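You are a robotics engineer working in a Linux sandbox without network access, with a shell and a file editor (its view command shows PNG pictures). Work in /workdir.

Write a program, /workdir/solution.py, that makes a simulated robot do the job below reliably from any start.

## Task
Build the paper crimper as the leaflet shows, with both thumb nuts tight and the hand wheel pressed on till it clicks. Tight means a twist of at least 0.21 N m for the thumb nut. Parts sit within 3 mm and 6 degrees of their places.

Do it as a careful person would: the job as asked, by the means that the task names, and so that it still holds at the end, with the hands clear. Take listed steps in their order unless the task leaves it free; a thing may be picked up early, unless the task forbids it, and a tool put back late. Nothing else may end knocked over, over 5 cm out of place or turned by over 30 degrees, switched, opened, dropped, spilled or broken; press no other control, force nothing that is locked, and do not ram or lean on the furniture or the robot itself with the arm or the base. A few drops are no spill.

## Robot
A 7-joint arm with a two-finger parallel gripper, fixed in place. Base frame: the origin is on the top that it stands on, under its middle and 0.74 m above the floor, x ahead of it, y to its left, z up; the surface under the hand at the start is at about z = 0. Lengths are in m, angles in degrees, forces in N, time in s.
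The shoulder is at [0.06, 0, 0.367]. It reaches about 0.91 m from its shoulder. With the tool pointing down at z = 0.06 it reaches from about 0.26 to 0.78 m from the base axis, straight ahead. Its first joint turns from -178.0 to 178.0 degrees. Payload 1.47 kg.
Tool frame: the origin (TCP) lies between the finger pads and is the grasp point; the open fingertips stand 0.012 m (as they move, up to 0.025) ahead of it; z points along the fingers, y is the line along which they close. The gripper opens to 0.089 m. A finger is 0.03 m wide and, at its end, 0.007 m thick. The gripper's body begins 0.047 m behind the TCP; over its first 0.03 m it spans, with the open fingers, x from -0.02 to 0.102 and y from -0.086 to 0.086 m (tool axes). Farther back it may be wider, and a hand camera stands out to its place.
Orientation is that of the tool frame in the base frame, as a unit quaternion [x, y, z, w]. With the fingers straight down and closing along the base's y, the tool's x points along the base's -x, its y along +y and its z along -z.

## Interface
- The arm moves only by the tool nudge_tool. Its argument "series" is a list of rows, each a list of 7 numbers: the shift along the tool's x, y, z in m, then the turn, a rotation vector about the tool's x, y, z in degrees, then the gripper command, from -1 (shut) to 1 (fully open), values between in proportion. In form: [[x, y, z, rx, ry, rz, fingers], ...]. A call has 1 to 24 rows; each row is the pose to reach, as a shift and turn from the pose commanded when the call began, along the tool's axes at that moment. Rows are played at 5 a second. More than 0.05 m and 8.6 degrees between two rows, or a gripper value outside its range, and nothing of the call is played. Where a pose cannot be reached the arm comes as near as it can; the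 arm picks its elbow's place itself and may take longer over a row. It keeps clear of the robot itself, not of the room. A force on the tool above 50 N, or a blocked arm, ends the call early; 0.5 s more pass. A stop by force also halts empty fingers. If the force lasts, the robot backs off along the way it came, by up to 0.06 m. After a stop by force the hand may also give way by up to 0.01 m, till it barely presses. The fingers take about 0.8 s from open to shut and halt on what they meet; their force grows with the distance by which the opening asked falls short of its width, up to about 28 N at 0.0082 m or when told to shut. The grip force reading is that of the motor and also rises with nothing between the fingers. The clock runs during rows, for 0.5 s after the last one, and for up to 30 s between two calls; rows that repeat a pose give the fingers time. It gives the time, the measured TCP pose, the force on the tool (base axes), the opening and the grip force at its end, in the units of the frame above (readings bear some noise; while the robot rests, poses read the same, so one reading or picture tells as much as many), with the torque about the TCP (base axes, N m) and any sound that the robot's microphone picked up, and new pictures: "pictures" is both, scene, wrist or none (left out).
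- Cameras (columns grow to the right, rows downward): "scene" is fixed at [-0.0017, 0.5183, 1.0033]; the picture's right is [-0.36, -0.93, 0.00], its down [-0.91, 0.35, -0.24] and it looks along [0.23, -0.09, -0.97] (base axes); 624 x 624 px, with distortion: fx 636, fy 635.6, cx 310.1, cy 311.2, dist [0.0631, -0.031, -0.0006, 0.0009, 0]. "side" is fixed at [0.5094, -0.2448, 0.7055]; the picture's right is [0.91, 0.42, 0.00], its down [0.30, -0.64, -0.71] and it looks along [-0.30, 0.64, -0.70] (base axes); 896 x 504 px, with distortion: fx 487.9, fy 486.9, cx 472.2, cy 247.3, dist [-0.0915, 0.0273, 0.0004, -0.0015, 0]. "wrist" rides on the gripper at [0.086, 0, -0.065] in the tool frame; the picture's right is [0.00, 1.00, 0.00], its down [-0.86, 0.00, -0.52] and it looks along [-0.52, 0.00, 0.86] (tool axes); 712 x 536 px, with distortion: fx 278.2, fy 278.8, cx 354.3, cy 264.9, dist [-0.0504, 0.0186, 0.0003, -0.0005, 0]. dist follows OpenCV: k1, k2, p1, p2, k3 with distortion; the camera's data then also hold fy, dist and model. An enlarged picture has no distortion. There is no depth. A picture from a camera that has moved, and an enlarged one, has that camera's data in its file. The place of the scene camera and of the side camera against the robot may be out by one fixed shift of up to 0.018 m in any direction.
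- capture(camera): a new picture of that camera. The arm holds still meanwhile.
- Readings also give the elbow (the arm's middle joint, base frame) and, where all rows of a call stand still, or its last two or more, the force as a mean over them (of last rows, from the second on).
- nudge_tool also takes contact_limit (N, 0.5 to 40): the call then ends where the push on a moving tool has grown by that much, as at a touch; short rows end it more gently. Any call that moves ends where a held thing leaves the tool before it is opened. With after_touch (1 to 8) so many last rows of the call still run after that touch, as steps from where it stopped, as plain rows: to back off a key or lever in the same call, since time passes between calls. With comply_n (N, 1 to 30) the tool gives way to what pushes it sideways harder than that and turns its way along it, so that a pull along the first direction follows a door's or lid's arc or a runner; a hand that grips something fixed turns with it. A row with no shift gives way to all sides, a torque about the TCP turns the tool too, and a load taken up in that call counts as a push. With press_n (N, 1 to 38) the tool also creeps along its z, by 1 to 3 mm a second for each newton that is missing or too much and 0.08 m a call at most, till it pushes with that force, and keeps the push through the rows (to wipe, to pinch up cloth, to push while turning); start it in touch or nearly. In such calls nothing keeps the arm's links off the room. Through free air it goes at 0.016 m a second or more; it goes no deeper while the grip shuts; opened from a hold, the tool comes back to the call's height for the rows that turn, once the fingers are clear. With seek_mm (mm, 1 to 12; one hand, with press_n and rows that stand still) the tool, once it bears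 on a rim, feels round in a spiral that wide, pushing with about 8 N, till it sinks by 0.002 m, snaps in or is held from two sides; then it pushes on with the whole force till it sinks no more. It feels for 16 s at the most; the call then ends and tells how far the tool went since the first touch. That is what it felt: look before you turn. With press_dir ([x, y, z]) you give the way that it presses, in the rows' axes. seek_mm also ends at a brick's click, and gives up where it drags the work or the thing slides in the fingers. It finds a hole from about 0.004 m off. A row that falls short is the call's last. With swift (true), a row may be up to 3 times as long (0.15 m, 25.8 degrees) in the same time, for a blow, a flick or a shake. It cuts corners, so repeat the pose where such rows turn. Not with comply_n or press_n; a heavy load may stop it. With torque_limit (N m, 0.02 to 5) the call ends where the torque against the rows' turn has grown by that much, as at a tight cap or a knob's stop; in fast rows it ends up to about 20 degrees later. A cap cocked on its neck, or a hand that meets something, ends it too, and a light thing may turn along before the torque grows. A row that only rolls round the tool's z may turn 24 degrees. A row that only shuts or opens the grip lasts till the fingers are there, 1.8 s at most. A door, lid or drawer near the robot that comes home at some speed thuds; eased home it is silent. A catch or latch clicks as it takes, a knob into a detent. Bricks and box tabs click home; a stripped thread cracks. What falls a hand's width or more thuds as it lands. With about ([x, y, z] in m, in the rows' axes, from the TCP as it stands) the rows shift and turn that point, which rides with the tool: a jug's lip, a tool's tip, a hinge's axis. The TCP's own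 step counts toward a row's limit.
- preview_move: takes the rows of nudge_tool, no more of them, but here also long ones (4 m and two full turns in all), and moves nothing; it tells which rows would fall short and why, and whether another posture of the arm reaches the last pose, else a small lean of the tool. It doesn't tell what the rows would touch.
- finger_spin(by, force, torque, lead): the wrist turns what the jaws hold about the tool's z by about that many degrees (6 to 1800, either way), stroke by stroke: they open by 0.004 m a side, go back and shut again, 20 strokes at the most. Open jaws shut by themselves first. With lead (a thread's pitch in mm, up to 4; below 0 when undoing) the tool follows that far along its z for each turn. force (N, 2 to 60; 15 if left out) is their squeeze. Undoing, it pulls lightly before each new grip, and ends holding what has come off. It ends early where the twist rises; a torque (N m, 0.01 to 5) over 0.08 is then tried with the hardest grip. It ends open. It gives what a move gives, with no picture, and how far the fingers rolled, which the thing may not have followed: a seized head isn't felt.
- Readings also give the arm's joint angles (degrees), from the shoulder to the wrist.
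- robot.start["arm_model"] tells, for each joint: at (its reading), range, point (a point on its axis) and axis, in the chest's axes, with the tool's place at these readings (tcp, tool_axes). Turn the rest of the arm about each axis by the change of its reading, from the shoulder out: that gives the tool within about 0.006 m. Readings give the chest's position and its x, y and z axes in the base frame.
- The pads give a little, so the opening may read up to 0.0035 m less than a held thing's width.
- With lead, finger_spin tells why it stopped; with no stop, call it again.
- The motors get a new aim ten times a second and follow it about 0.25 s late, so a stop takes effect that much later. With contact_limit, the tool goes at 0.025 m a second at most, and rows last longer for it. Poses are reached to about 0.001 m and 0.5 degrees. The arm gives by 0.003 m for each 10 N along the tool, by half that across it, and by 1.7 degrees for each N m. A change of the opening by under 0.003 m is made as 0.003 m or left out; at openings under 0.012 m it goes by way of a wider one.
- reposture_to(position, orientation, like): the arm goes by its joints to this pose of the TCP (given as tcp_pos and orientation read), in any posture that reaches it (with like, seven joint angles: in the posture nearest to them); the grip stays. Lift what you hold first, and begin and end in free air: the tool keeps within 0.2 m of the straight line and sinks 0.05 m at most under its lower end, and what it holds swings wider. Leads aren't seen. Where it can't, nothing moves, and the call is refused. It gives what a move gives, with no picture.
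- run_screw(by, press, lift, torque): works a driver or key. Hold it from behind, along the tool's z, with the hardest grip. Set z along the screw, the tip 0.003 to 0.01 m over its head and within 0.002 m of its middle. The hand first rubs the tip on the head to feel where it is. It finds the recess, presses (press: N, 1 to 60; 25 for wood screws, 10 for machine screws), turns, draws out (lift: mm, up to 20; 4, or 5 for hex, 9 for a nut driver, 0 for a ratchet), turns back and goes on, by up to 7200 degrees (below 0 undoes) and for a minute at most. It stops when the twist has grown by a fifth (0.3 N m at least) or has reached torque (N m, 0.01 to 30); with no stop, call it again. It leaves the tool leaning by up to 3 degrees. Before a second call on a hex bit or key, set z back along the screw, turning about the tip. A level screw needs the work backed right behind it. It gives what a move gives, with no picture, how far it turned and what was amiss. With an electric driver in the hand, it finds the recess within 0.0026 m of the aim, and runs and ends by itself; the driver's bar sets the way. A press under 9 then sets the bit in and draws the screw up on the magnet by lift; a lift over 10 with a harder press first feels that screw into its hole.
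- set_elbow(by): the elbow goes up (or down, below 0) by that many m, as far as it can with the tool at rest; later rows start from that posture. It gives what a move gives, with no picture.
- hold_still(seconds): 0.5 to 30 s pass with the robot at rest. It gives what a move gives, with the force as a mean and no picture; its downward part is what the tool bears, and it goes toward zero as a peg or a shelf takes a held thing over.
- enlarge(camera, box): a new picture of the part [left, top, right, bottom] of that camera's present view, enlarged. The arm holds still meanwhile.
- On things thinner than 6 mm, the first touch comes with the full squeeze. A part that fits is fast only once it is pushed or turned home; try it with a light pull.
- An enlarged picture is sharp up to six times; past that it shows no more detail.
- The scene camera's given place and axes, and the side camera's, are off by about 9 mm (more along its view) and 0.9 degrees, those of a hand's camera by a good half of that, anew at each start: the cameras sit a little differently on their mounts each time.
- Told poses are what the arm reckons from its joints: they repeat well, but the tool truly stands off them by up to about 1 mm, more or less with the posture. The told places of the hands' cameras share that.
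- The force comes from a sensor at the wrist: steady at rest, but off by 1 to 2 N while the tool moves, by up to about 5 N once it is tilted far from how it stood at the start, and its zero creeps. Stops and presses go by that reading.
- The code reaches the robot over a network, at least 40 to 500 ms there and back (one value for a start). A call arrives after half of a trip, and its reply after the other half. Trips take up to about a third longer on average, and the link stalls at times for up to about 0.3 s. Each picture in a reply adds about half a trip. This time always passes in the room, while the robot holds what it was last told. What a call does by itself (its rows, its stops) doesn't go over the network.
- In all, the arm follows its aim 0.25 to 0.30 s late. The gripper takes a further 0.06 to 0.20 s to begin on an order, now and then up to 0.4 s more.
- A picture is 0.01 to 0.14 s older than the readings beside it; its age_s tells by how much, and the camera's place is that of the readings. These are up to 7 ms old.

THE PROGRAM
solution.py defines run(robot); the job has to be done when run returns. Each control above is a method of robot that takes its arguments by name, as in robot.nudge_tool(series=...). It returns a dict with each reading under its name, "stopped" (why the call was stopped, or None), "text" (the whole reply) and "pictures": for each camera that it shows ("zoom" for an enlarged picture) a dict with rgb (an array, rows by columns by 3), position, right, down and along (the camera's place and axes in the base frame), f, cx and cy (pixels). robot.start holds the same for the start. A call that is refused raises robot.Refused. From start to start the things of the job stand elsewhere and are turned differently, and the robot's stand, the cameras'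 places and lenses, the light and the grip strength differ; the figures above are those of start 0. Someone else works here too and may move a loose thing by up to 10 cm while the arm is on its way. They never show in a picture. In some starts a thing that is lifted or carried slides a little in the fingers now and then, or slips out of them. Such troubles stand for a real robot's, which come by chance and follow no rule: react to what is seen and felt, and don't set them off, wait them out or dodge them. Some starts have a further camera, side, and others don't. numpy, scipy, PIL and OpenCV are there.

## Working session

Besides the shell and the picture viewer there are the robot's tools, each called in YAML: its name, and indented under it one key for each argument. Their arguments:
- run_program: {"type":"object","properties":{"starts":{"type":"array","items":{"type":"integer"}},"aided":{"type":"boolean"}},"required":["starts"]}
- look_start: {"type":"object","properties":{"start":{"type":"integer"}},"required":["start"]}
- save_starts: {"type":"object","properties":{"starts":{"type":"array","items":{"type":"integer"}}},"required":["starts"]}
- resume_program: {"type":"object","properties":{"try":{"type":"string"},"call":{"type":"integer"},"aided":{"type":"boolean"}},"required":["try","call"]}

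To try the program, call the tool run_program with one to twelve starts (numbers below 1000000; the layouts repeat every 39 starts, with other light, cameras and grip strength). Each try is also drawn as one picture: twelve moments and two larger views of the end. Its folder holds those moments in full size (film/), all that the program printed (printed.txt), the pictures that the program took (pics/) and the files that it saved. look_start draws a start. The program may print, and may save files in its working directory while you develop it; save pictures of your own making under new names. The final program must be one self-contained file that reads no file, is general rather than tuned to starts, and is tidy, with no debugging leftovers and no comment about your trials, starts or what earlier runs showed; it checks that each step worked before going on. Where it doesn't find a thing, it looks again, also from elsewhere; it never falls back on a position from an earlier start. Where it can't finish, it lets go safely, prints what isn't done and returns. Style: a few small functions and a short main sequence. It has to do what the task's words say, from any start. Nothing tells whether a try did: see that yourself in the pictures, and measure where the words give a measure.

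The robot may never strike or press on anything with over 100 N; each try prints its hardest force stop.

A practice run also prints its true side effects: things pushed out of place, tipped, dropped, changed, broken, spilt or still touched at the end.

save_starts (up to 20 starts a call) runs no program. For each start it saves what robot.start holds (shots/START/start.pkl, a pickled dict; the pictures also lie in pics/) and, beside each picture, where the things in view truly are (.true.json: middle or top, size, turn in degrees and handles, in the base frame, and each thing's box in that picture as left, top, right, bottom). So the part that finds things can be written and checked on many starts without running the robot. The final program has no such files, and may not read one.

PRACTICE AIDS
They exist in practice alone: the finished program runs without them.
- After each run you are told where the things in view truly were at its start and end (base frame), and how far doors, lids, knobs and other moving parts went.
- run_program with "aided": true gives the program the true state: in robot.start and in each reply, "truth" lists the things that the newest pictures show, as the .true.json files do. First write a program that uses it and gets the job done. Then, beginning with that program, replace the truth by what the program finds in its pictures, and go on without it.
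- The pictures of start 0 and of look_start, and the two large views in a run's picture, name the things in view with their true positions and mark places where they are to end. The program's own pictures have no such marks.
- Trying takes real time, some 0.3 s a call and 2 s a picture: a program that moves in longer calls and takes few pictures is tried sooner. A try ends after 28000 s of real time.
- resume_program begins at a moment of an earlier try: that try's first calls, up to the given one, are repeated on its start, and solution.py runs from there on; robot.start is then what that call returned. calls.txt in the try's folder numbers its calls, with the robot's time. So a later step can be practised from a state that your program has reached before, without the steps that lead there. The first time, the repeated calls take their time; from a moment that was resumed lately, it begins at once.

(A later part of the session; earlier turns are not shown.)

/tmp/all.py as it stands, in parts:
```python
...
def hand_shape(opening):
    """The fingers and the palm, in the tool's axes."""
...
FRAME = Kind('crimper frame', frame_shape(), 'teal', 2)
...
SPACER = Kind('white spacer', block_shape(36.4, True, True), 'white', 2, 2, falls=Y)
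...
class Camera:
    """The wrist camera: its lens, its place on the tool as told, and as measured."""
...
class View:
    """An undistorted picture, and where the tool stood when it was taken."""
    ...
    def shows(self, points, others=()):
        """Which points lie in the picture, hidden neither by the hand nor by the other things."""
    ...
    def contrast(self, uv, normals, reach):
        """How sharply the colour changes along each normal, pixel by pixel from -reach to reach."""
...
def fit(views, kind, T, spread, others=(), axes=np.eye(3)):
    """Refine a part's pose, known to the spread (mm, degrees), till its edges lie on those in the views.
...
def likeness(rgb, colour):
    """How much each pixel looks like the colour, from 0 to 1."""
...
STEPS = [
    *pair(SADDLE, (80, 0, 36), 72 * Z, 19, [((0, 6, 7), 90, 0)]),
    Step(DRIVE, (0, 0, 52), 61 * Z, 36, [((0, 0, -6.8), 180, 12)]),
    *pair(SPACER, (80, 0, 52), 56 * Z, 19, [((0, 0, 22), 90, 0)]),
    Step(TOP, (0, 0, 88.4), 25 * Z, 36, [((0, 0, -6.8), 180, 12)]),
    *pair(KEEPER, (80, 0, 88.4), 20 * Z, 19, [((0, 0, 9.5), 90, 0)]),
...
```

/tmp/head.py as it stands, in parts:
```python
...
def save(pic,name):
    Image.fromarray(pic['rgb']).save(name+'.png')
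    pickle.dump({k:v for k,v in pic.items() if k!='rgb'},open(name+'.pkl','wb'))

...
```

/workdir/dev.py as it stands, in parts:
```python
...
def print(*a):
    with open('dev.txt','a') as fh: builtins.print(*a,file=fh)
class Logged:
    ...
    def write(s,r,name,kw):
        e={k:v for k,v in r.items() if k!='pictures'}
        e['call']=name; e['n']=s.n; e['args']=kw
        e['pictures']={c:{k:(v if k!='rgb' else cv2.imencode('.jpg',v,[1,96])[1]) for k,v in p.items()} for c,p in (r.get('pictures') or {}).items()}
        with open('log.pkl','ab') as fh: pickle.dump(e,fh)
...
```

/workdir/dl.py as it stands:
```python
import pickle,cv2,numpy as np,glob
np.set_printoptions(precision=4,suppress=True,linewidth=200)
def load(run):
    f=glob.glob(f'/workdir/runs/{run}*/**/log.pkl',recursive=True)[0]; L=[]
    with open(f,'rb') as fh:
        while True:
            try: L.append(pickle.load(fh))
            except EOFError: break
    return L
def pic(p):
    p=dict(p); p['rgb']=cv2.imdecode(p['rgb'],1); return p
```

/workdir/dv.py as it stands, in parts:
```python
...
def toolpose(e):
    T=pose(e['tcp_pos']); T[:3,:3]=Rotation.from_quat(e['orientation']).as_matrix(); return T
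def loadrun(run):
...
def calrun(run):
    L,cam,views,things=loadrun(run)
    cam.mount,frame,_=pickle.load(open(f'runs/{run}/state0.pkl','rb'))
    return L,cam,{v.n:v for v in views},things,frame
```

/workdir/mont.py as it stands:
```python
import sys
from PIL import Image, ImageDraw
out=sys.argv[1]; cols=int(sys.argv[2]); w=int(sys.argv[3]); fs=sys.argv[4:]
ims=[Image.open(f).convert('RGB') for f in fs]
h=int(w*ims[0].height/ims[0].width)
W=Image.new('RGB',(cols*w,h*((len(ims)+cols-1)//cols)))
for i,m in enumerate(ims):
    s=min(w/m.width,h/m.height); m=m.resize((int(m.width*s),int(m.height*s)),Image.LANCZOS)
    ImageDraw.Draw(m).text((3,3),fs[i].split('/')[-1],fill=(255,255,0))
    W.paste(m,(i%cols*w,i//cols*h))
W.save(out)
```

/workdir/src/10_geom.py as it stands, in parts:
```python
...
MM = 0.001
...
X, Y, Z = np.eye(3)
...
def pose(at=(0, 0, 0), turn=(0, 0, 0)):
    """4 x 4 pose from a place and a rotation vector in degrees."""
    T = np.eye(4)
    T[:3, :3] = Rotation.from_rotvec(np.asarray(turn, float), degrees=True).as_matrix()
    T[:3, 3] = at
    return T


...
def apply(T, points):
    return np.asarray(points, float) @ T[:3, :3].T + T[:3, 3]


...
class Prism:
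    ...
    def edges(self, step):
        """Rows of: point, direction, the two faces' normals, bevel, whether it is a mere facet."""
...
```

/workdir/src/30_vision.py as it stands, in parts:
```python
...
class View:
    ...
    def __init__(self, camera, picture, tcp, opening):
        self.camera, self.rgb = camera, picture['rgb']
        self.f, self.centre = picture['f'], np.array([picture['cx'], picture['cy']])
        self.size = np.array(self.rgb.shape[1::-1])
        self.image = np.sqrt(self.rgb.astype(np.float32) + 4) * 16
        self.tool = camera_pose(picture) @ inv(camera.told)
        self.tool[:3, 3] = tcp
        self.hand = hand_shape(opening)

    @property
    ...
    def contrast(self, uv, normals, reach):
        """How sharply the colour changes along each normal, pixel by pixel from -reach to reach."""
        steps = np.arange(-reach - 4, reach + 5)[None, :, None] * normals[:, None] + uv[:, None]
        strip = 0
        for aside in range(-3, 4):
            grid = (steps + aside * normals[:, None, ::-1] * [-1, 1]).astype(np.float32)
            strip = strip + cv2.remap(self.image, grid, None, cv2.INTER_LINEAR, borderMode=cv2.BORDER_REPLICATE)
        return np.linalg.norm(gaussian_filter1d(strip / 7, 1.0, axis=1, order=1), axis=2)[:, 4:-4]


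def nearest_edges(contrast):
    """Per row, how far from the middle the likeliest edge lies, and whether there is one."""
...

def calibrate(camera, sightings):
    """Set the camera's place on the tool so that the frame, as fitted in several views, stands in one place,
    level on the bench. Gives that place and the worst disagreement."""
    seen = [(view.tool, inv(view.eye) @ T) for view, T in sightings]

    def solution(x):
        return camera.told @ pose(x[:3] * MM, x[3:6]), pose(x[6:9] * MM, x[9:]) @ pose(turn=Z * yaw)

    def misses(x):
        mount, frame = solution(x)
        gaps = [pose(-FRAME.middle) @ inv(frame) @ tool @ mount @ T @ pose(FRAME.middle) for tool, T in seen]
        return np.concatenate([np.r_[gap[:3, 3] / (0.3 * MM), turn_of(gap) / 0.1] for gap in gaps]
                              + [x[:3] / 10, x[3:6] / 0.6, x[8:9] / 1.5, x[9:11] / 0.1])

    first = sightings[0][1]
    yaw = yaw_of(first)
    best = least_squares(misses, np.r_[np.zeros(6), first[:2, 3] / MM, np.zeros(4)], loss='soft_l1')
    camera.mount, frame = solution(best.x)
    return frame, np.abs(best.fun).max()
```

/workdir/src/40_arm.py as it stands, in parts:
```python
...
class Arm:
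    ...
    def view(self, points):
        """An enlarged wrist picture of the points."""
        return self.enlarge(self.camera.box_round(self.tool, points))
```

run_program:
  starts: [47,84,86,53]
  aided: true

```text
start 47: the program ran to its end; ended at 1266 s after 583 calls; force stops 0; side effects: none; picture: runs/018_start47/film.png
truly, at the start (base frame, m): crimper frame middle [0.398, 0.079, 0.065], turned -129.0 degrees; brass saddle middle [0.587, 0.304, 0.012], turned -135.0 degrees; brass saddle middle [0.552, 0.17, 0.012], turned -135.0 degrees; white spacer middle [0.679, 0.297, 0.022], turned -135.0 degrees; white spacer middle [0.594, 0.212, 0.022], turned -135.0 degrees; black keeper middle [0.502, 0.219, 0.013], turned -135.0 degrees; black keeper middle [0.629, 0.346, 0.013], turned -135.0 degrees; drive roller middle [0.196, -0.081, 0.022], turned 134.0 degrees; top roller middle [0.254, -0.126, 0.022], turned 134.0 degrees; feed table middle [0.572, 0.392, 0.017], turned 59.0 degrees; feed table middle [0.625, 0.119, 0.022], turned -106.0 degrees; crimper bridge middle [0.33, -0.173, 0.018], turned -136.0 degrees; thumb nut middle [0.636, 0.255, 0.012], turned 135.0 degrees; thumb nut middle [0.544, 0.262, 0.012], turned 135.0 degrees; hand wheel middle [0.234, -0.262, 0.029], turned 134.0 degrees; bearing tray middle [0.622, 0.226, 0.006], turned -135.0 degrees
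truly, at the end (base frame, m): crimper frame middle [0.398, 0.08, 0.065], turned -129.0 degrees; brass saddle middle [0.348, 0.017, 0.044], turned -129.0 degrees; brass saddle middle [0.449, 0.142, 0.044], turned 51.0 degrees; white spacer middle [0.448, 0.142, 0.07], turned 51.0 degrees; white spacer middle [0.348, 0.017, 0.07], turned -129.0 degrees; black keeper middle [0.448, 0.142, 0.098], turned 51.0 degrees; black keeper middle [0.348, 0.017, 0.098], turned -129.0 degrees; drive roller middle [0.392, 0.071, 0.052], turned 141.0 degrees; top roller middle [0.399, 0.08, 0.088], turned 141.0 degrees; feed table middle [0.434, 0.051, 0.074], turned 51.0 degrees; feed table middle [0.363, 0.108, 0.074], turned -129.0 degrees; crimper bridge middle [0.398, 0.08, 0.122], turned -128.0 degrees; thumb nut middle [0.332, 0.03, 0.123], turned 47.0 degrees; thumb nut middle [0.464, 0.129, 0.123], turned -124.0 degrees; hand wheel middle [0.233, -0.261, 0.029], turned 134.0 degrees
Stopped: with the hand wheel, it is not where it was seen. Not fitted: hand wheel.

start 84: the program ran to its end; ended at 472 s after 264 calls; force stops 0; side effects: none; picture: runs/018_start84/film.png
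truly, at the start (base frame, m): crimper frame middle [0.248, 0.237, 0.065], turned -91.0 degrees; brass saddle middle [0.21, 0.535, 0.012], turned -90.0 degrees; brass saddle middle [0.281, 0.415, 0.012], turned -90.0 degrees; white spacer middle [0.28, 0.595, 0.022], turned -90.0 degrees; white spacer middle [0.28, 0.475, 0.022], turned -90.0 degrees; black keeper middle [0.211, 0.415, 0.013], turned -90.0 degrees; black keeper middle [0.21, 0.595, 0.013], turned -90.0 degrees; drive roller middle [0.202, -0.02, 0.022], turned -180.0 degrees; top roller middle [0.275, -0.008, 0.022], turned -180.0 degrees; feed table middle [0.435, 0.608, 0.019], turned 174.0 degrees; feed table middle [0.36, 0.44, 0.022], turned -90.0 degrees; crimper bridge middle [0.361, 0.014, 0.018], turned -90.0 degrees; thumb nut middle [0.28, 0.535, 0.012], turned -180.0 degrees; thumb nut middle [0.21, 0.475, 0.012], turned -180.0 degrees; hand wheel middle [0.36, -0.117, 0.029], turned -180.0 degrees; bearing tray middle [0.29, 0.505, 0.006], turned -90.0 degrees
truly, at the end (base frame, m): crimper frame middle [0.248, 0.237, 0.065], turned -91.0 degrees; brass saddle middle [0.249, 0.317, 0.044], turned 89.0 degrees; brass saddle middle [0.247, 0.157, 0.044], turned -91.0 degrees; white spacer middle [0.248, 0.157, 0.07], turned -90.0 degrees; white spacer middle [0.26, 0.402, 0.022], turned -71.0 degrees; black keeper middle [0.211, 0.415, 0.013], turned -90.0 degrees; black keeper middle [0.21, 0.595, 0.013], turned -90.0 degrees; drive roller middle [0.248, 0.226, 0.052], turned 179.0 degrees; top roller middle [0.275, -0.008, 0.022], turned -180.0 degrees; feed table middle [0.435, 0.608, 0.019], turned 174.0 degrees; feed table middle [0.36, 0.44, 0.022], turned -90.0 degrees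; crimper bridge middle [0.361, 0.014, 0.018], turned -90.0 degrees; thumb nut middle [0.28, 0.535, 0.012], turned -180.0 degrees; thumb nut middle [0.21, 0.475, 0.012], turned -180.0 degrees; hand wheel middle [0.36, -0.117, 0.029], turned -180.0 degrees; bearing tray middle [0.29, 0.505, 0.006], turned -90.0 degrees
Stopped: with the white spacer, it is not where it was seen. Not fitted: white spacer, top roller, black keeper, black keeper, feed table, feed table, crimper bridge, thumb nut, thumb nut, hand wheel.

start 86: the program ran to its end; ended at 1293 s after 576 calls; force stops 0; side effects: none; picture: runs/018_start86/film.png
truly, at the start (base frame, m): crimper frame middle [0.398, 0.079, 0.065], turned -129.0 degrees; brass saddle middle [0.587, 0.304, 0.012], turned -135.0 degrees; brass saddle middle [0.552, 0.17, 0.012], turned -135.0 degrees; white spacer middle [0.679, 0.297, 0.022], turned -135.0 degrees; white spacer middle [0.594, 0.212, 0.022], turned -135.0 degrees; black keeper middle [0.502, 0.219, 0.013], turned -135.0 degrees; black keeper middle [0.629, 0.346, 0.013], turned -135.0 degrees; drive roller middle [0.196, -0.081, 0.022], turned 134.0 degrees; top roller middle [0.254, -0.126, 0.022], turned 134.0 degrees; feed table middle [0.572, 0.392, 0.017], turned 59.0 degrees; feed table middle [0.625, 0.119, 0.022], turned -106.0 degrees; crimper bridge middle [0.33, -0.173, 0.018], turned -136.0 degrees; thumb nut middle [0.636, 0.255, 0.012], turned 135.0 degrees; thumb nut middle [0.544, 0.262, 0.012], turned 135.0 degrees; hand wheel middle [0.234, -0.262, 0.029], turned 134.0 degrees; crimper leaflet middle [0.651, -0.13, 0.133], turned -132.0 degrees
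truly, at the end (base frame, m): crimper frame middle [0.398, 0.079, 0.065], turned -129.0 degrees; brass saddle middle [0.348, 0.017, 0.044], turned -129.0 degrees; brass saddle middle [0.448, 0.142, 0.044], turned 51.0 degrees; white spacer middle [0.449, 0.142, 0.07], turned 51.0 degrees; white spacer middle [0.348, 0.017, 0.07], turned -129.0 degrees; black keeper middle [0.448, 0.142, 0.098], turned 51.0 degrees; black keeper middle [0.348, 0.016, 0.098], turned -129.0 degrees; drive roller middle [0.391, 0.071, 0.052], turned 141.0 degrees; top roller middle [0.399, 0.08, 0.088], turned 141.0 degrees; feed table middle [0.434, 0.051, 0.074], turned 51.0 degrees; feed table middle [0.364, 0.107, 0.074], turned -129.0 degrees; crimper bridge middle [0.399, 0.079, 0.122], turned -129.0 degrees; thumb nut middle [0.332, 0.029, 0.123], turned 46.0 degrees; thumb nut middle [0.464, 0.129, 0.123], turned -132.0 degrees; hand wheel middle [0.234, -0.262, 0.029], turned 134.0 degrees
Stopped: with the hand wheel, it is not where it was seen. Not fitted: hand wheel.

start 53: the program ran to its end; ended at 1310 s after 587 calls; force stops 0; side effects: none; picture: runs/018_start53/film.png
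truly, at the start (base frame, m): crimper frame middle [0.263, 0.241, 0.065], turned -90.0 degrees; brass saddle middle [0.2, 0.53, 0.012], turned -90.0 degrees; brass saddle middle [0.27, 0.41, 0.012], turned -90.0 degrees; white spacer middle [0.27, 0.59, 0.022], turned -90.0 degrees; white spacer middle [0.27, 0.47, 0.022], turned -90.0 degrees; black keeper middle [0.2, 0.41, 0.013], turned -90.0 degrees; black keeper middle [0.2, 0.59, 0.013], turned -90.0 degrees; drive roller middle [0.202, -0.019, 0.022], turned 179.0 degrees; top roller middle [0.275, -0.009, 0.022], turned 179.0 degrees; feed table middle [0.124, 0.499, 0.017], turned -63.0 degrees; feed table middle [0.381, 0.496, 0.022], turned -88.0 degrees; crimper bridge middle [0.362, 0.012, 0.018], turned -91.0 degrees; thumb nut middle [0.27, 0.53, 0.012], turned 180.0 degrees; thumb nut middle [0.2, 0.47, 0.012], turned 180.0 degrees; hand wheel middle [0.358, -0.119, 0.029], turned 179.0 degrees; bearing tray middle [0.28, 0.5, 0.006], turned -90.0 degrees
truly, at the end (base frame, m): crimper frame middle [0.262, 0.241, 0.065], turned -90.0 degrees; brass saddle middle [0.262, 0.161, 0.044], turned -90.0 degrees; brass saddle middle [0.262, 0.321, 0.044], turned 90.0 degrees; white spacer middle [0.262, 0.161, 0.07], turned -90.0 degrees; white spacer middle [0.262, 0.321, 0.07], turned 90.0 degrees; black keeper middle [0.262, 0.321, 0.098], turned 90.0 degrees; black keeper middle [0.262, 0.16, 0.098], turned -90.0 degrees; drive roller middle [0.262, 0.229, 0.052], turned 180.0 degrees; top roller middle [0.262, 0.241, 0.088], turned 0.0 degrees; feed table middle [0.218, 0.241, 0.074], turned 90.0 degrees; feed table middle [0.307, 0.241, 0.074], turned -91.0 degrees; crimper bridge middle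 [0.263, 0.242, 0.122], turned -90.0 degrees; thumb nut middle [0.282, 0.321, 0.123], turned -94.0 degrees; thumb nut middle [0.242, 0.161, 0.123], turned 84.0 degrees; hand wheel middle [0.359, -0.119, 0.029], turned 179.0 degrees; bearing tray middle [0.28, 0.5, 0.006], turned -90.0 degrees
Stopped: with the hand wheel, it is not where it was seen. Not fitted: hand wheel.
```

```bash
cd /workdir; sed -n '/== STEP 13/,$p' runs/018_start53/dev.txt | head -40 | cut -c1-150; echo; sed -n '/== STEP 4/,$p' runs/018_start84/dev.txt | head -70 | cut -c1-150
```

```text
== STEP 13 hand wheel after call 441 t=1061.5
   [442] repost t=10.0 [-19. -25.  -1. 141.  -0.  65.   0.] [-0.3 -0.  -0.1]
   [445] f wheel 0.87 by [-0.9 -0.8 -0.9 -0.1 -0.  -1. ] at [ 358.7 -116.6   27.1] -90.8
   [445] f wheel 0.88 by [-0.   0.  -0.2 -0.  -0.   0. ] at [ 358.7 -116.5   26.9] -90.8
   [448] f wheel 1.00 by [ 1.1  0.3  2.  -0.1 -0.   0. ] at [ 359.7 -116.2   28.9] -90.8
   [448] f wheel 1.00 by [ 0.1 -0.1  0.2 -0.  -0.  -0. ] at [ 359.8 -116.4   29. ] -90.9
   [451] f wheel 0.45 by [ 0.3 -0.7  0.4  0.  -0.   0.4] at [ 360.1 -117.1   29.4] -90.5
MISHAP it is not where it was seen
   [458] f frame 0.78 by [ 0.1  0.7 -0.   0.   0.   0.1] at [262.3 241.8  -0. ] -90.2
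   [461] f frame 0.66 by [-0.2 -0.1 -0.   0.   0.  -0. ] at [262.  241.8  -0.1] -90.2
   [461] f wheel 0.27 by [-0.9 -6.6 -0.7  2.  -0.1  0.4] at [260.7 128.3  51.2] -89.8
   [461] f wheel 0.54 by [ 0.2  0.9 -0.6  9.9 -0.2 -0.5] at [261.8 126.5  51.3] -90.7
   [461] f wheel 0.53 by [ 7.3  5.4 -2.6 -0.4 -0.2  0. ] at [268.9 121.7  49.3] -90.2
RESULT hand wheel [ 8.31  0.16 -0.64] [ 0.16  9.94 -0.53] 0.54
   [466] f wheel 0.82 by [-1.2  0.1 -1.9 -0.2 -1.1 -0.4] at [ 358.1 -116.5   26.1] -90.7
   [466] f wheel 0.82 by [-0.1  0.  -0.2 -0.  -0.3  0. ] at [ 358.  -116.5   25.9] -90.7
   [469] f wheel 0.93 by [ 1.5  0.1  2.5  0.  -1.7 -0.5] at [ 359.5 -116.3   28.3] -91.2
   [469] f wheel 0.94 by [ 0.  -0.   0.   0.  -0.1 -0. ] at [ 359.5 -116.4   28.4] -91.2
   [473] f wheel 0.94 by [-0.3 -0.6 -0.1  0.1 -0.6  0.3] at [ 359.2 -117.    28.3] -90.9
   [473] f wheel 0.76 by [ 0.   0.1  0.   0.1 -0.1 -0. ] at [ 359.2 -116.9   28.3] 89.1
   [477] f wheel 0.60 by [ 0.1 -0.5  1.   0.4  1.6  0.2] at [ 359.3 -117.5   29.3] 89.2
   [477] f wheel 0.95 by [ 0.  -0.1 -0.  -0.1  0.1  0. ] at [ 359.3 -117.5   29.2] -90.7
MISHAP it is not where it was seen
   [484] f frame 0.77 by [-0.1  0.  -0.   0.   0.   0.1] at [262.  241.8  -0.1] -90.1
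   [487] f frame 0.70 by [ 0.  -0.3 -0.  -0.   0.  -0.1] at [262.  241.5  -0.1] -90.2
   [487] f wheel 0.31 by [ 1.9 -6.6 -0.   1.9 -0.3  0.3] at [263.6 128.   51.8] -89.9
   [487] f wheel 0.55 by [-2.   1.2 -1.1  9.9 -0.1 -0.7] at [259.6 126.5  50.8] -90.9
   [487] f wheel 0.46 by [ 6.5  4.7  0.3 -2.  -0.4 -0.9] at [268.1 120.8  52.1] -91.1
RESULT hand wheel [ 8.09 -2.04 -1.08] [ 0.05  9.89 -0.66] 0.55
   [492] f wheel 0.82 by [-2.2 -0.4 -2.2 -0.3 -1.6 -0.8] at [ 358.1 -116.8   25.8] -90.8
   [492] f wheel 0.79 by [-0.1  0.  -0.2 -0.  -0.5  0. ] at [ 358.  -116.8   25.6] -90.7
   [495] f wheel 0.94 by [ 1.6  0.3  2.7  0.1 -1.1 -0.4] at [ 359.6 -116.5   28.3] -91.2
   [495] f wheel 0.94 by [ 0.  -0.   0.1  0.  -0.  -0. ] at [ 359.6 -116.5   28.4] -91.2
   [499] f wheel 0.93 by [-0.2 -0.7 -0.2  0.1 -0.5  0.3] at [ 359.4 -117.2   28.2] -90.9
   [499] f wheel 0.74 by [-0.  -0.  -0.   0.  -0.1 -0. ] at [ 359.4 -117.2   28.2] 89.0
   [503] f wheel 0.61 by [-0.   0.2  1.3  0.5  1.1  0.2] at [ 359.4 -117.    29.5] 89.2
   [503] f wheel 0.95 by [ 0.  -0.   0.  -0.1  0.1 -0. ] at [ 359.4 -117.1   29.5] -90.8
MISHAP it is not where it was seen
   [510] f frame 0.76 by [ 0.3  0.2 -0.   0.   0.   0.1] at [262.3 241.7  -0.2] -90.1
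   [513] f frame 0.73 by [-0.4 -0.1 -0.   0.   0.  -0.1] at [261.9 241.6  -0.2] -90.2

== STEP 4 white spacer after call 170 t=299.0
   [175] f spacer 0.94 by [ 0.2  0.5  0.6 -0.1 -0.1  2.7] at [280.9 474.9   3.6] 90.2
   [175] f spacer 0.94 by [-0.1 -0.   0.1 -0.  -0.  -0. ] at [280.9 474.9   3.8] 90.2
   [178] f spacer 0.97 by [-0.6  0.   0.7  0.1 -0.1  0. ] at [280.3 475.    4.5] -89.8
   [178] f spacer 0.97 by [ 0.1  0.   0.1  0.  -0.  -0. ] at [280.4 475.    4.6] -89.8
   [181] f spacer 0.41 by [ 2.9 -1.4 -0.8  0.  -0.   1.4] at [283.2 473.5   3.7] -88.4
MISHAP it is not where it was seen
   [188] f frame 0.84 by [-0.3  0.5  0.   0.  -0.  -0. ] at [248.4 237.5   0. ] -90.8
   [191] f frame 0.85 by [ 0.1 -0.3  0.  -0.  -0.   0.1] at [248.5 237.1   0.1] -90.7
   [191] f spacer 0.73 by [-2.6  0.3 -0.5  0.4  1.1  0.6] at [246.4 317.5  51.6] 89.9
   [191] f spacer 0.69 by [ 4.9 -3.4 -2.4 -0.1  0.2  0.4] at [254.1 313.6  77.7] 89.7
   [191] f spacer 0.65 by [ 2.8 -2.  -1.5  0.1  0.2  2.2] at [251.9 315.1 106.6] 91.5
RESULT white spacer [ 0.38  2.97 -0.49] [ 1.06 -0.41  0.56] 0.73
   [194] f spacer 0.61 by [ 1.3 -2.4  0.1  0.1 -1.4  1.2] at [248.1 315.1  51.7] 91.1
   [194] f spacer 0.63 by [-0.   0.  -0.3 -0.   0.4  0.1] at [247.9 315.1  51.4] 91.2
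   [197] f spacer 0.57 by [-1.3  2.9 -1.4 -0.  -1.  -1.5] at [246.9 318.   50. ] 89.7
   [199] f spacer 0.43 by [ 2.3  0.2  1.7 -0.8  0.3  1. ] at [249.2 318.   51.6] 90.7
MISHAP it is not where it was seen
   [206] f frame 0.84 by [-0.4  0.2 -0.1  0.   0.  -0.1] at [248.1 237.4  -0. ] -90.8
   [209] f frame 0.86 by [ 0.6 -0.   0.  -0.   0.   0.1] at [248.6 237.3  -0. ] -90.7
   [209] f spacer 0.69 by [-1.8 -0.3  1.4 -0.1  0.5 -0.3] at [247.5 317.   53.4] 89.1
   [209] f spacer 0.72 by [ 4.6 -3.3 -2.9 -0.3  0.2  0.5] at [254.  313.9  77.2] 89.8
   [209] f spacer 0.74 by [ 4.1 -3.  -2.9 -1.2 -2.9  0.8] at [254.4 313.9 105.1] 90.1
RESULT white spacer [-3.29 -5.05 53.1 ] [-2.87  1.14  0.81] 0.74
   [212] f spacer 0.61 by [-0.3  4.3 -1.6  0.8  0.2 -1.9] at [254.  318.4 103.5] 88.2
   [212] f spacer 0.63 by [-0.3 -0.1 -0.5  0.1  0.9 -0.3] at [253.5 318.4 103. ] 87.9
   [215] f spacer 0.45 by [ 0.  -2.  -0.6  0.7  4.7  1.3] at [252.  316.6 102.4] 89.1
MISHAP it is not where it was seen
   [221] f frame 0.84 by [-0.3  0.2 -0.   0.  -0.  -0.1] at [248.3 237.5  -0. ] -90.8
   [224] f frame 0.83 by [-0.   0.   0.  -0.   0.   0.1] at [248.3 237.5   0. ] -90.6
   [224] f spacer 0.74 by [-2.4  0.1  0.4  0.6  1.6  0.5] at [246.2 317.8  52.4] 89.8
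   [224] f spacer 0.61 by [-1.6 -0.4  2.4 -0.   0.3 -0.3] at [247.4 317.1  82.4] 89.0
   [224] f spacer 0.70 by [ 3.5 -2.7 -1.9 -0.7 -1.1  1.3] at [253.  314.6 106.1] 90.7
RESULT white spacer [0.24 2.93 0.37] [ 1.59 -0.62  0.5 ] 0.74
   [227] f spacer 0.62 by [ 4.5  0.1  1.5 -1.1 -0.6  0.1] at [250.9 317.5  53.9] 89.9
   [227] f spacer 0.62 by [ 0.  -0.1  0.  -0.4  0.  -0.3] at [250.9 317.3  53.9] 89.6
   [230] f spacer 0.53 by [-1.4  0.9 -2.  -1.1 -2.5  0.9] at [250.3 317.9  51.9] 90.4
MISHAP it is not where it was seen
   [237] f frame 0.82 by [-0.2 -0.2 -0.   0.   0.  -0.1] at [248.1 237.3  -0. ] -90.8
   [240] f frame 0.85 by [ 0.4 -0.   0.  -0.  -0.   0.1] at [248.4 237.3   0. ] -90.7
   [240] f spacer 0.75 by [-2.6  0.2  0.6  0.2  1.3  0.6] at [246.4 317.6  52.7] 89.9
   [240] f spacer 0.68 by [ 4.7 -3.3 -2.4 -0.2 -0.3  0.4] at [254.2 313.9  77.7] 89.7
   [240] f spacer 0.57 by [ 3.   1.7 -2.5  0.8 -0.4  0.1] at [252.4 319.2 105.5] 89.4
RESULT white spacer [0.27 2.97 0.63] [ 1.29 -0.17  0.6 ] 0.75
   [243] f spacer 0.57 by [ 0.4  4.4  0.  -0.8  3.7 -0.1] at [245.6 321.7  52.7] 89.8
   [243] f spacer 0.73 by [ 0.6 -3.   0.2  0.9  0.1  1.7] at [246.2 318.9  52.9] 91.4
   [246] f spacer 0.51 by [ 0.8  2.2 -0.1  0.5  1.7 -1.3] at [246.5 321.2  52.8] 90.2
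MISHAP it is not where it was seen
   [253] f frame 0.85 by [ 0.1  0.  -0.   0.   0.  -0.1] at [248.5 237.3  -0. ] -90.8
   [256] f frame 0.84 by [ 0.1 -0.1  0.  -0.   0.   0.1] at [248.6 237.2   0. ] -90.7
   [256] f spacer 0.72 by [-2.5  0.2  0.6  0.4  1.5  0.6] at [246.5 317.5  52.7] 89.9
   [256] f spacer 0.67 by [ 4.7 -3.5 -2.7 -0.2 -0.1  0.5] at [254.2 313.7  77.4] 89.8
   [256] f spacer 0.70 by [ 3.6 -2.9 -4.  -1.  -2.7  1. ] at [253.9 314.  104.1] 90.3
RESULT white spacer [0.24 2.97 0.61] [ 1.48 -0.35  0.6 ] 0.72
   [259] f spacer 0.51 by [ 1.9  0.2 -0.7 -0.2  0.2 -2. ] at [248.4 317.6  52. ] 87.9
   [259] f spacer 0.58 by [-0.1 -2.8  0.3  0.1 -0.2  2.3] at [248.4 314.8  52.3] 90.2
MISHAP it is not where it was seen
Stopped: with the white spacer, it is not where it was seen. Not fitted: white spacer, top roller, black keeper, black keeper, feed table, feed table,
real 716.7813563346863
```

```bash
cd /workdir; python mont.py /tmp/m.jpg 2 712 runs/018_start53/fit448wheel.jpg runs/018_start53/fit451wheel.jpg runs/018_start84/fit181spacer.jpg runs/018_start84/fit191spacer.jpg
```

```text
(no output)
```

View /tmp/m.jpg

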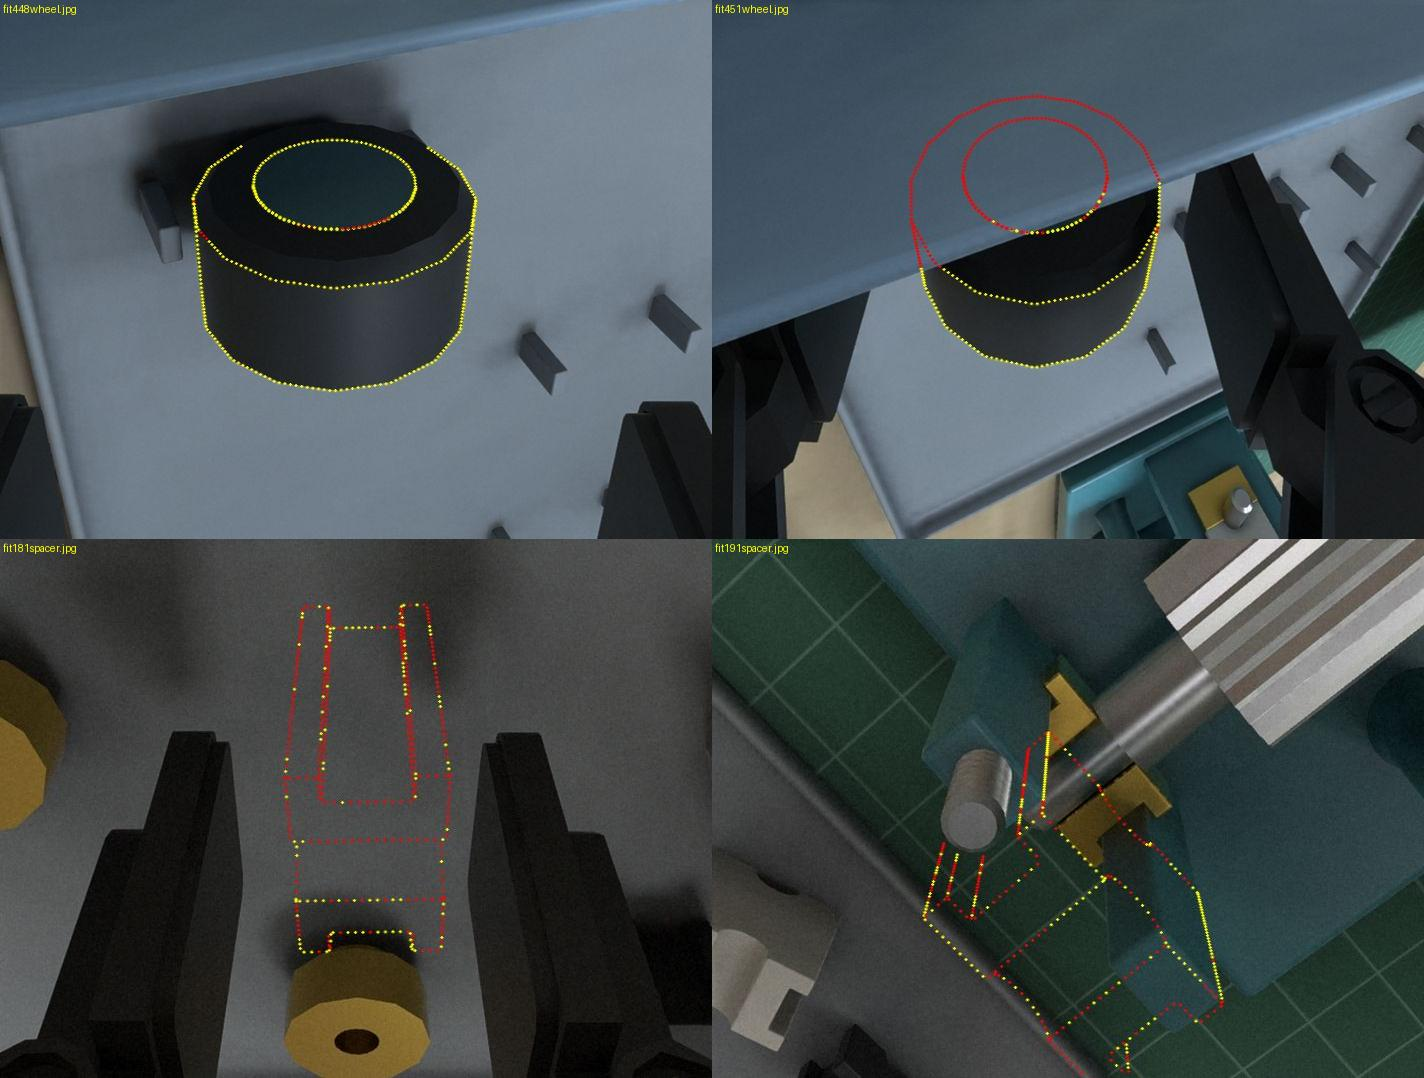

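```bash
cd /workdir; python - <<'EOF'
from dv import *
L,cam,V,things,frame=calrun('018_start53')
for n in (473,477,461): Image.fromarray(V[n].rgb).save(f'/tmp/v{n}.jpg')
EOF
python mont.py /tmp/m.jpg 2 712 /tmp/v473.jpg runs/018_start53/fit473wheel.jpg /tmp/v477.jpg runs/018_start53/fit461wheel.jpg
```

```text
(no output)
```

View /tmp/m.jpg

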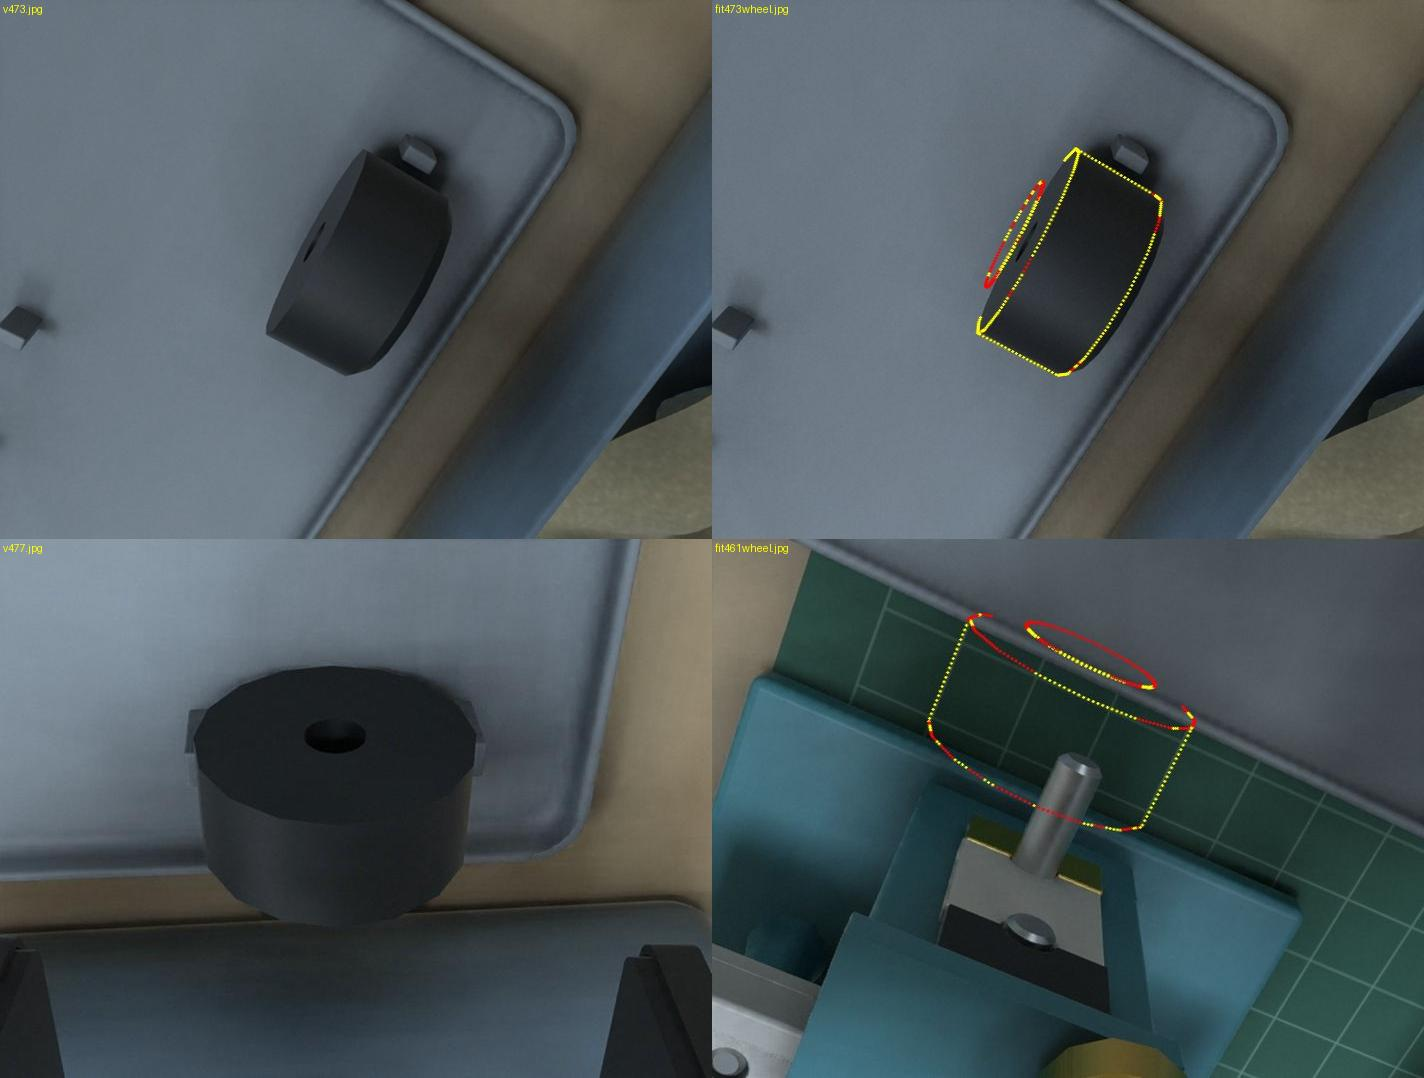

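```bash
cd /workdir; python - <<'EOF'
from dv import *
for run in ['018_start84','018_start53','018_start47','018_start86','017_start40','017_start44','017_start70','017_start53']:
    L=load(run); cam=Camera(pic(L[0]['pictures']['wrist']),toolpose(L[0]))
    L,cam,views,things=loadrun(run)
    rng=np.random.default_rng(0); out=[]
    for v in views[::6]:
        uv=rng.uniform(20,1,(300,2))*0+rng.uniform([20,20],v.size-20,(300,2)); a=rng.uniform(0,6.28,300)
        c=v.contrast(uv,np.c_[np.cos(a),np.sin(a)],4)
        out.append((v.f,np.median(c),np.percentile(c,25)))
    o=np.array(out); print(run,'median',np.percentile(o[:,1],[10,50,90]).round(2),'q25',np.percentile(o[:,2],[10,50,90]).round(2), 'f',np.percentile(o[:,0],[10,50,90]).round(), 'corr',np.corrcoef(o[:,0],o[:,2])[0,1].round(2))
EOF
```

```text
Traceback (most recent call last):
  File "<stdin>", line 7, in <module>
  File "numpy/random/_generator.pyx", line 1098, in numpy.random._generator.Generator.uniform
  File "numpy/random/_common.pyx", line 635, in numpy.random._common.cont
  File "numpy/random/_common.pyx", line 433, in numpy.random._common.check_constraint
ValueError: high - low < 0
```

```bash
cd /workdir; python - <<'EOF'
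from dv import *
for run in ['018_start84','018_start53','018_start47','018_start86','017_start40','017_start44','017_start70','017_start53']:
    L,cam,views,things=loadrun(run)
    rng=np.random.default_rng(0); out=[]
    for v in views[::6]:
        uv=rng.uniform([20,20],v.size-20,(300,2)); a=rng.uniform(0,6.28,300)
        c=v.contrast(uv,np.c_[np.cos(a),np.sin(a)],4)
        out.append((v.f,np.median(c),np.percentile(c,25)))
    o=np.array(out); print(run,'median',np.percentile(o[:,1],[10,50,90]).round(2),'q25',np.percentile(o[:,2],[10,50,90]).round(2), 'f',np.percentile(o[:,0],[10,50,90]).round(), 'corr',np.corrcoef(o[:,0],o[:,2])[0,1].round(2))
EOF
```

```text
018_start84 median [0.77 0.99 1.15] q25 [0.41 0.5  0.59] f [ 390.  751. 1488.] corr -0.41
018_start53 median [0.34 0.54 0.7 ] q25 [0.18 0.26 0.33] f [ 390.  905. 1616.] corr -0.75
018_start47 median [0.37 0.53 0.74] q25 [0.18 0.26 0.33] f [ 390.  669. 1498.] corr -0.75
018_start86 median [0.64 0.82 1.04] q25 [0.34 0.41 0.47] f [ 390.  662. 1332.] corr -0.58
017_start40 median [0.55 0.67 0.88] q25 [0.27 0.32 0.4 ] f [ 376.  513. 1068.] corr -0.43
017_start44 median [0.61 0.78 0.9 ] q25 [0.33 0.38 0.42] f [ 337.  475. 1441.] corr -0.6
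017_start70 median [0.28 0.49 0.78] q25 [0.13 0.21 0.31] f [ 390.  800. 1406.] corr -0.85
017_start53 median [0.47 0.54 0.85] q25 [0.24 0.27 0.37] f [ 390.  683. 1118.] corr -0.65
```

```bash
cd /workdir; cat > t_share.py <<'EOF'
from dv import *
import re,collections
FAC=[0]
_c=View.contrast
def q25(v):
    if not hasattr(v,'q'):
        rng=np.random.default_rng(0); uv=rng.uniform([20,20],v.size-20,(300,2))
        v.q=np.percentile(_c(v,uv,np.tile([[1.,0]],(300,1)),4),25)
    return v.q
View.contrast=lambda s,uv,n,r: np.maximum(_c(s,uv,n,r)-max(0,FAC[0]*q25(s)-1.5),0)
def coloured(view,kind,T,others):
    _,uv,n=view.edges(kind,T,others)
    if len(uv)<20: return 0
    like=likeness(cv2.blur(view.rgb,(3,3)),'grey' if kind.colour in('white','black','steel') else kind.colour)
    at=[np.rint(uv+s*n).astype(int).clip(0,view.size-1) for s in (-4,4)]
    return np.mean(np.maximum(*[like[a[:,1],a[:,0]] for a in at])>0.3)
R=collections.defaultdict(list)
for run in sys.argv[1:]:
    L,cam,V,things,frame=calrun(run)
    txt=open(f'runs/{run}/dev.txt').read().split('== STEP ')[1:]
    for blk in txt:
        k=int(blk.split()[0]); st=STEPS[k]
        fr=pickle.load(open(f'runs/{run}/state{min(k+1,len(txt)-1)}.pkl','rb'))[1]
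        crim=[(FRAME,fr)]+[(s.kind,fr@s.place) for s in STEPS[:k]]
        if 'MISHAP' in blk: continue
        fits={}
        for m in re.finditer(r'\[(\d+)\] f (\w+) ([\d.]+) by \[.*?\] at \[(.*?)\] (\S+)',blk):
            if m[2]==st.kind.name.split()[1]: fits[int(m[1])]=(float(m[3]),pose(np.array(m[4].split(),float)*MM,Z*float(m[5])))
        ns=sorted(fits); tests=[]
        near=[n for n in ns if fits[n][1][2,3]<0.035 and fits[n][0]>0.7][-3:]
        for tag,n in zip(('find','above','at'),near): tests.append((tag,V[n],st.kind,fits[n][1],crim))
        if near: tests.append(('none',V[near[-1]],st.kind,pose([0.012,0.03,0])@fits[near[-1]][1],crim))
        v=V[ns[-1]]; tests.append(('sits',v,st.kind,fr@st.place,crim))
        for s in STEPS[k+1:k+4]:
            if v.shows(apply(fr@s.place,s.kind.corners)).mean()>0.6: tests.append(('absent',v,s.kind,fr@s.place,crim+[(st.kind,fr@st.place)]))
        for tag,v,kind,T,others in tests:
            row=[]
            for f in (0,6,8):
                FAC[0]=f; T2,sh=fit([v],kind,T,[3]*6 if tag in('absent','none') else [1.5]*6,others); row.append(sh)
            R[tag].append((row+[coloured(v,kind,T2,others)],kind.name,run))
pickle.dump(dict(R),open(f'/tmp/share{sys.argv[1]}.pkl','wb'))
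EOF
(python t_share.py 018_start84 018_start86 017_start44 & python t_share.py 018_start53 018_start47 017_start40; wait); python - <<'EOF'
import pickle,glob,numpy as np,collections
R=collections.defaultdict(list)
for f in glob.glob('/tmp/share*.pkl'):
    for k,v in pickle.load(open(f,'rb')).items(): R[k]+=v
for k,v in R.items():
    a=np.array([r[0] for r in v]); neg=k in('none','absent')
    print(k,len(v),np.percentile(a,[100,90,50] if neg else [0,10,50],axis=0).round(2).T.tolist())
    w=sorted(v,key=lambda r:r[0][1]*(-1 if neg else 1))[:3]; print('    ',[(np.round(r[0],2).tolist(),r[1],r[2][-2:]) for r in w])
EOF
```

```text
Shell command timed out.
Tool interaction exceeded 880.0 seconds.
```

```bash

```

```text
(no output)
```

```bash
cd /workdir; pkill -f t_share; ls /tmp/share*.pkl 2>/dev/null; sed -i '1i import os\nos.environ["OMP_NUM_THREADS"]=os.environ["OPENBLAS_NUM_THREADS"]="1"' dv.py; cat > /tmp/t.py <<'EOF'
import sys; sys.path.insert(0,'/workdir')
from dv import *
t=time.time(); L,cam,V,things,frame=calrun('018_start84'); print(time.time()-t)
t=time.time(); fit([V[191]],SPACER,frame@STEPS[4].place,[3]*6,[(FRAME,frame)]); print(time.time()-t)
EOF
timeout 120 python /tmp/t.py; free -m | head -2
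```

```text
1.2437398433685303
0.16722893714904785
               total        used        free      shared  buff/cache   available
Mem:            3984         390        3512          13         302        3593
```

```bash
cd /workdir; (for r in 018_start84 018_start86 017_start44; do timeout 170 python t_share.py $r; done & for r in 018_start53 018_start47 017_start40; do timeout 170 python t_share.py $r; done; wait) 2>&1 | tail -5; cat > t_share2.py <<'EOF'
import pickle,glob,numpy as np,collections
R=collections.defaultdict(list)
for f in glob.glob('/tmp/share*.pkl'):
    for k,v in pickle.load(open(f,'rb')).items(): R[k]+=v
for k,v in R.items():
    a=np.array([r[0] for r in v]); neg=k in('none','absent')
    print(k,len(v),np.percentile(a,[100,90,50] if neg else [0,10,50],axis=0).round(2).T.tolist())
    w=sorted(v,key=lambda r:r[0][1]*(-1 if neg else 1))[:3]; print('    ',[(np.round(r[0],2).tolist(),r[1],r[2][-2:]) for r in w])
EOF
python t_share2.py
```

```text
find 68 [[0.43, 0.82, 0.93], [0.43, 0.8, 0.93], [0.43, 0.78, 0.93], [0.5, 0.67, 1.0]]
     [([0.43, 0.43, 0.43, 1.0], 'feed table', '53'), ([0.47, 0.52, 0.5, 0.93], 'feed table', '86'), ([0.55, 0.55, 0.55, 0.98], 'feed table', '47')]
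above 67 [[0.5, 0.89, 0.96], [0.48, 0.88, 0.95], [0.42, 0.86, 0.95], [0.6, 0.81, 1.0]]
     [([0.5, 0.48, 0.42, 0.99], 'feed table', '44'), ([0.52, 0.52, 0.52, 1.0], 'feed table', '53'), ([0.6, 0.58, 0.58, 0.96], 'feed table', '86')]
at 65 [[0.51, 0.86, 0.96], [0.49, 0.83, 0.95], [0.47, 0.8, 0.94], [0.58, 0.8, 1.0]]
     [([0.51, 0.49, 0.47, 1.0], 'feed table', '44'), ([0.61, 0.53, 0.53, 0.85], 'feed table', '86'), ([0.55, 0.55, 0.56, 1.0], 'feed table', '53')]
none 68 [[0.66, 0.5, 0.3], [0.46, 0.35, 0.2], [0.42, 0.31, 0.15], [1.0, 1.0, 0.73]]
     [([0.48, 0.46, 0.4, 0.41], 'top roller', '47'), ([0.45, 0.45, 0.42, 1.0], 'drive roller', '47'), ([0.55, 0.44, 0.41, 1.0], 'drive roller', '86')]
sits 68 [[0.16, 0.87, 0.96], [0.26, 0.86, 0.95], [0.22, 0.85, 0.95], [0.28, 0.58, 0.98]]
     [([0.45, 0.26, 0.22, 0.69], 'hand wheel', '44'), ([0.16, 0.26, 0.28, 0.28], 'hand wheel', '40'), ([0.68, 0.67, 0.65, 0.99], 'drive roller', '53')]
absent 72 [[0.89, 0.63, 0.48], [0.85, 0.57, 0.42], [0.83, 0.52, 0.36], [1.0, 0.87, 0.56]]
     [([0.89, 0.85, 0.83, 0.76], 'black keeper', '53'), ([0.72, 0.72, 0.72, 0.95], 'black keeper', '47'), ([0.56, 0.67, 0.61, 0.99], 'white spacer', '47')]
```

```bash
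cd /workdir; python - <<'EOF'
p='src/30_vision.py'; s=open(p).read()
s=s.replace('''        self.hand = hand_shape(opening)
''','''        self.hand, self.noise = hand_shape(opening), 0
        spots = np.random.default_rng(0).uniform(0, self.size, (300, 2))
        self.noise = max(0, 6 * np.percentile(self.contrast(spots, np.tile(X[:2], (300, 1)), 4), 25) - 1.5)
''')
s=s.replace('''        """How sharply the colour changes along each normal, pixel by pixel from -reach to reach."""''','''        """How sharply, over and above the noise, the colour changes along each normal, from -reach to reach."""''')
s=s.replace('''        return np.linalg.norm(gaussian_filter1d(strip / 7, 1.0, axis=1, order=1), axis=2)[:, 4:-4]
''','''        slope = gaussian_filter1d(strip / 7, 1.0, axis=1, order=1)[:, 4:-4]
        return np.maximum(np.linalg.norm(slope, axis=2) - self.noise, 0)
''')
s=s.replace('''def calibrate(''','''def bared(view, kind, T, others):
    """The share that shows of the edges that a part in this pose would hide on other things."""
    points, uv, normals = map(np.vstack, zip(*(view.edges(*other, others) for other in others)))
    behind = ~view.shows(points, [(kind, T)])
    return nearest_edges(view.contrast(uv[behind], normals[behind], 3))[1].mean() if behind.sum() > 20 else 0


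def calibrate(''')
open(p,'w').write(s)
p='t_share.py'; s=open(p).read()
s=s.replace("View.contrast=lambda","_x=lambda").replace("for f in (0,6,8):","for f in (6,):").replace("row+[coloured(v,kind,T2,others)]","row+[b:=bared(v,kind,T2,others),row[0]-b]").replace("        for tag,v,kind,T,others in tests:\n","        for tag,v,kind,T,others in tests:\n            if tag not in ('sits','absent'): continue\n")
open(p,'w').write(s)
EOF
rm /tmp/share*.pkl; sed -i 's/r\[0\]\[1\]\*/r[0][2]*/; s/\[:3\]/[:5]/' t_share2.py; (for r in 018_start84 018_start86 017_start44; do timeout 170 python t_share.py $r; done & for r in 018_start53 018_start47 017_start40; do timeout 170 python t_share.py $r; done; wait) 2>&1 | tail -5; python t_share2.py
```

```text
sits 68 [[0.26, 0.86, 0.95], [0.0, 0.0, 0.22], [-0.1, 0.28, 0.7]]
     [([0.67, 0.76, -0.1], 'drive roller', '53'), ([0.89, 0.77, 0.12], 'drive roller', '47'), ([0.26, 0.12, 0.14], 'hand wheel', '44'), ([0.85, 0.7, 0.16], 'drive roller', '86'), ([0.78, 0.61, 0.17], 'drive roller', '44')]
absent 72 [[0.85, 0.55, 0.42], [1.0, 1.0, 0.97], [0.0, -0.15, -0.48]]
     [([0.0, 0.0, 0.0], 'hand wheel', '44'), ([0.0, 0.0, 0.0], 'hand wheel', '40'), ([0.0, 0.0, 0.0], 'hand wheel', '53'), ([0.0, 0.0, 0.0], 'hand wheel', '47'), ([0.0, 0.0, 0.0], 'hand wheel', '86')]
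```

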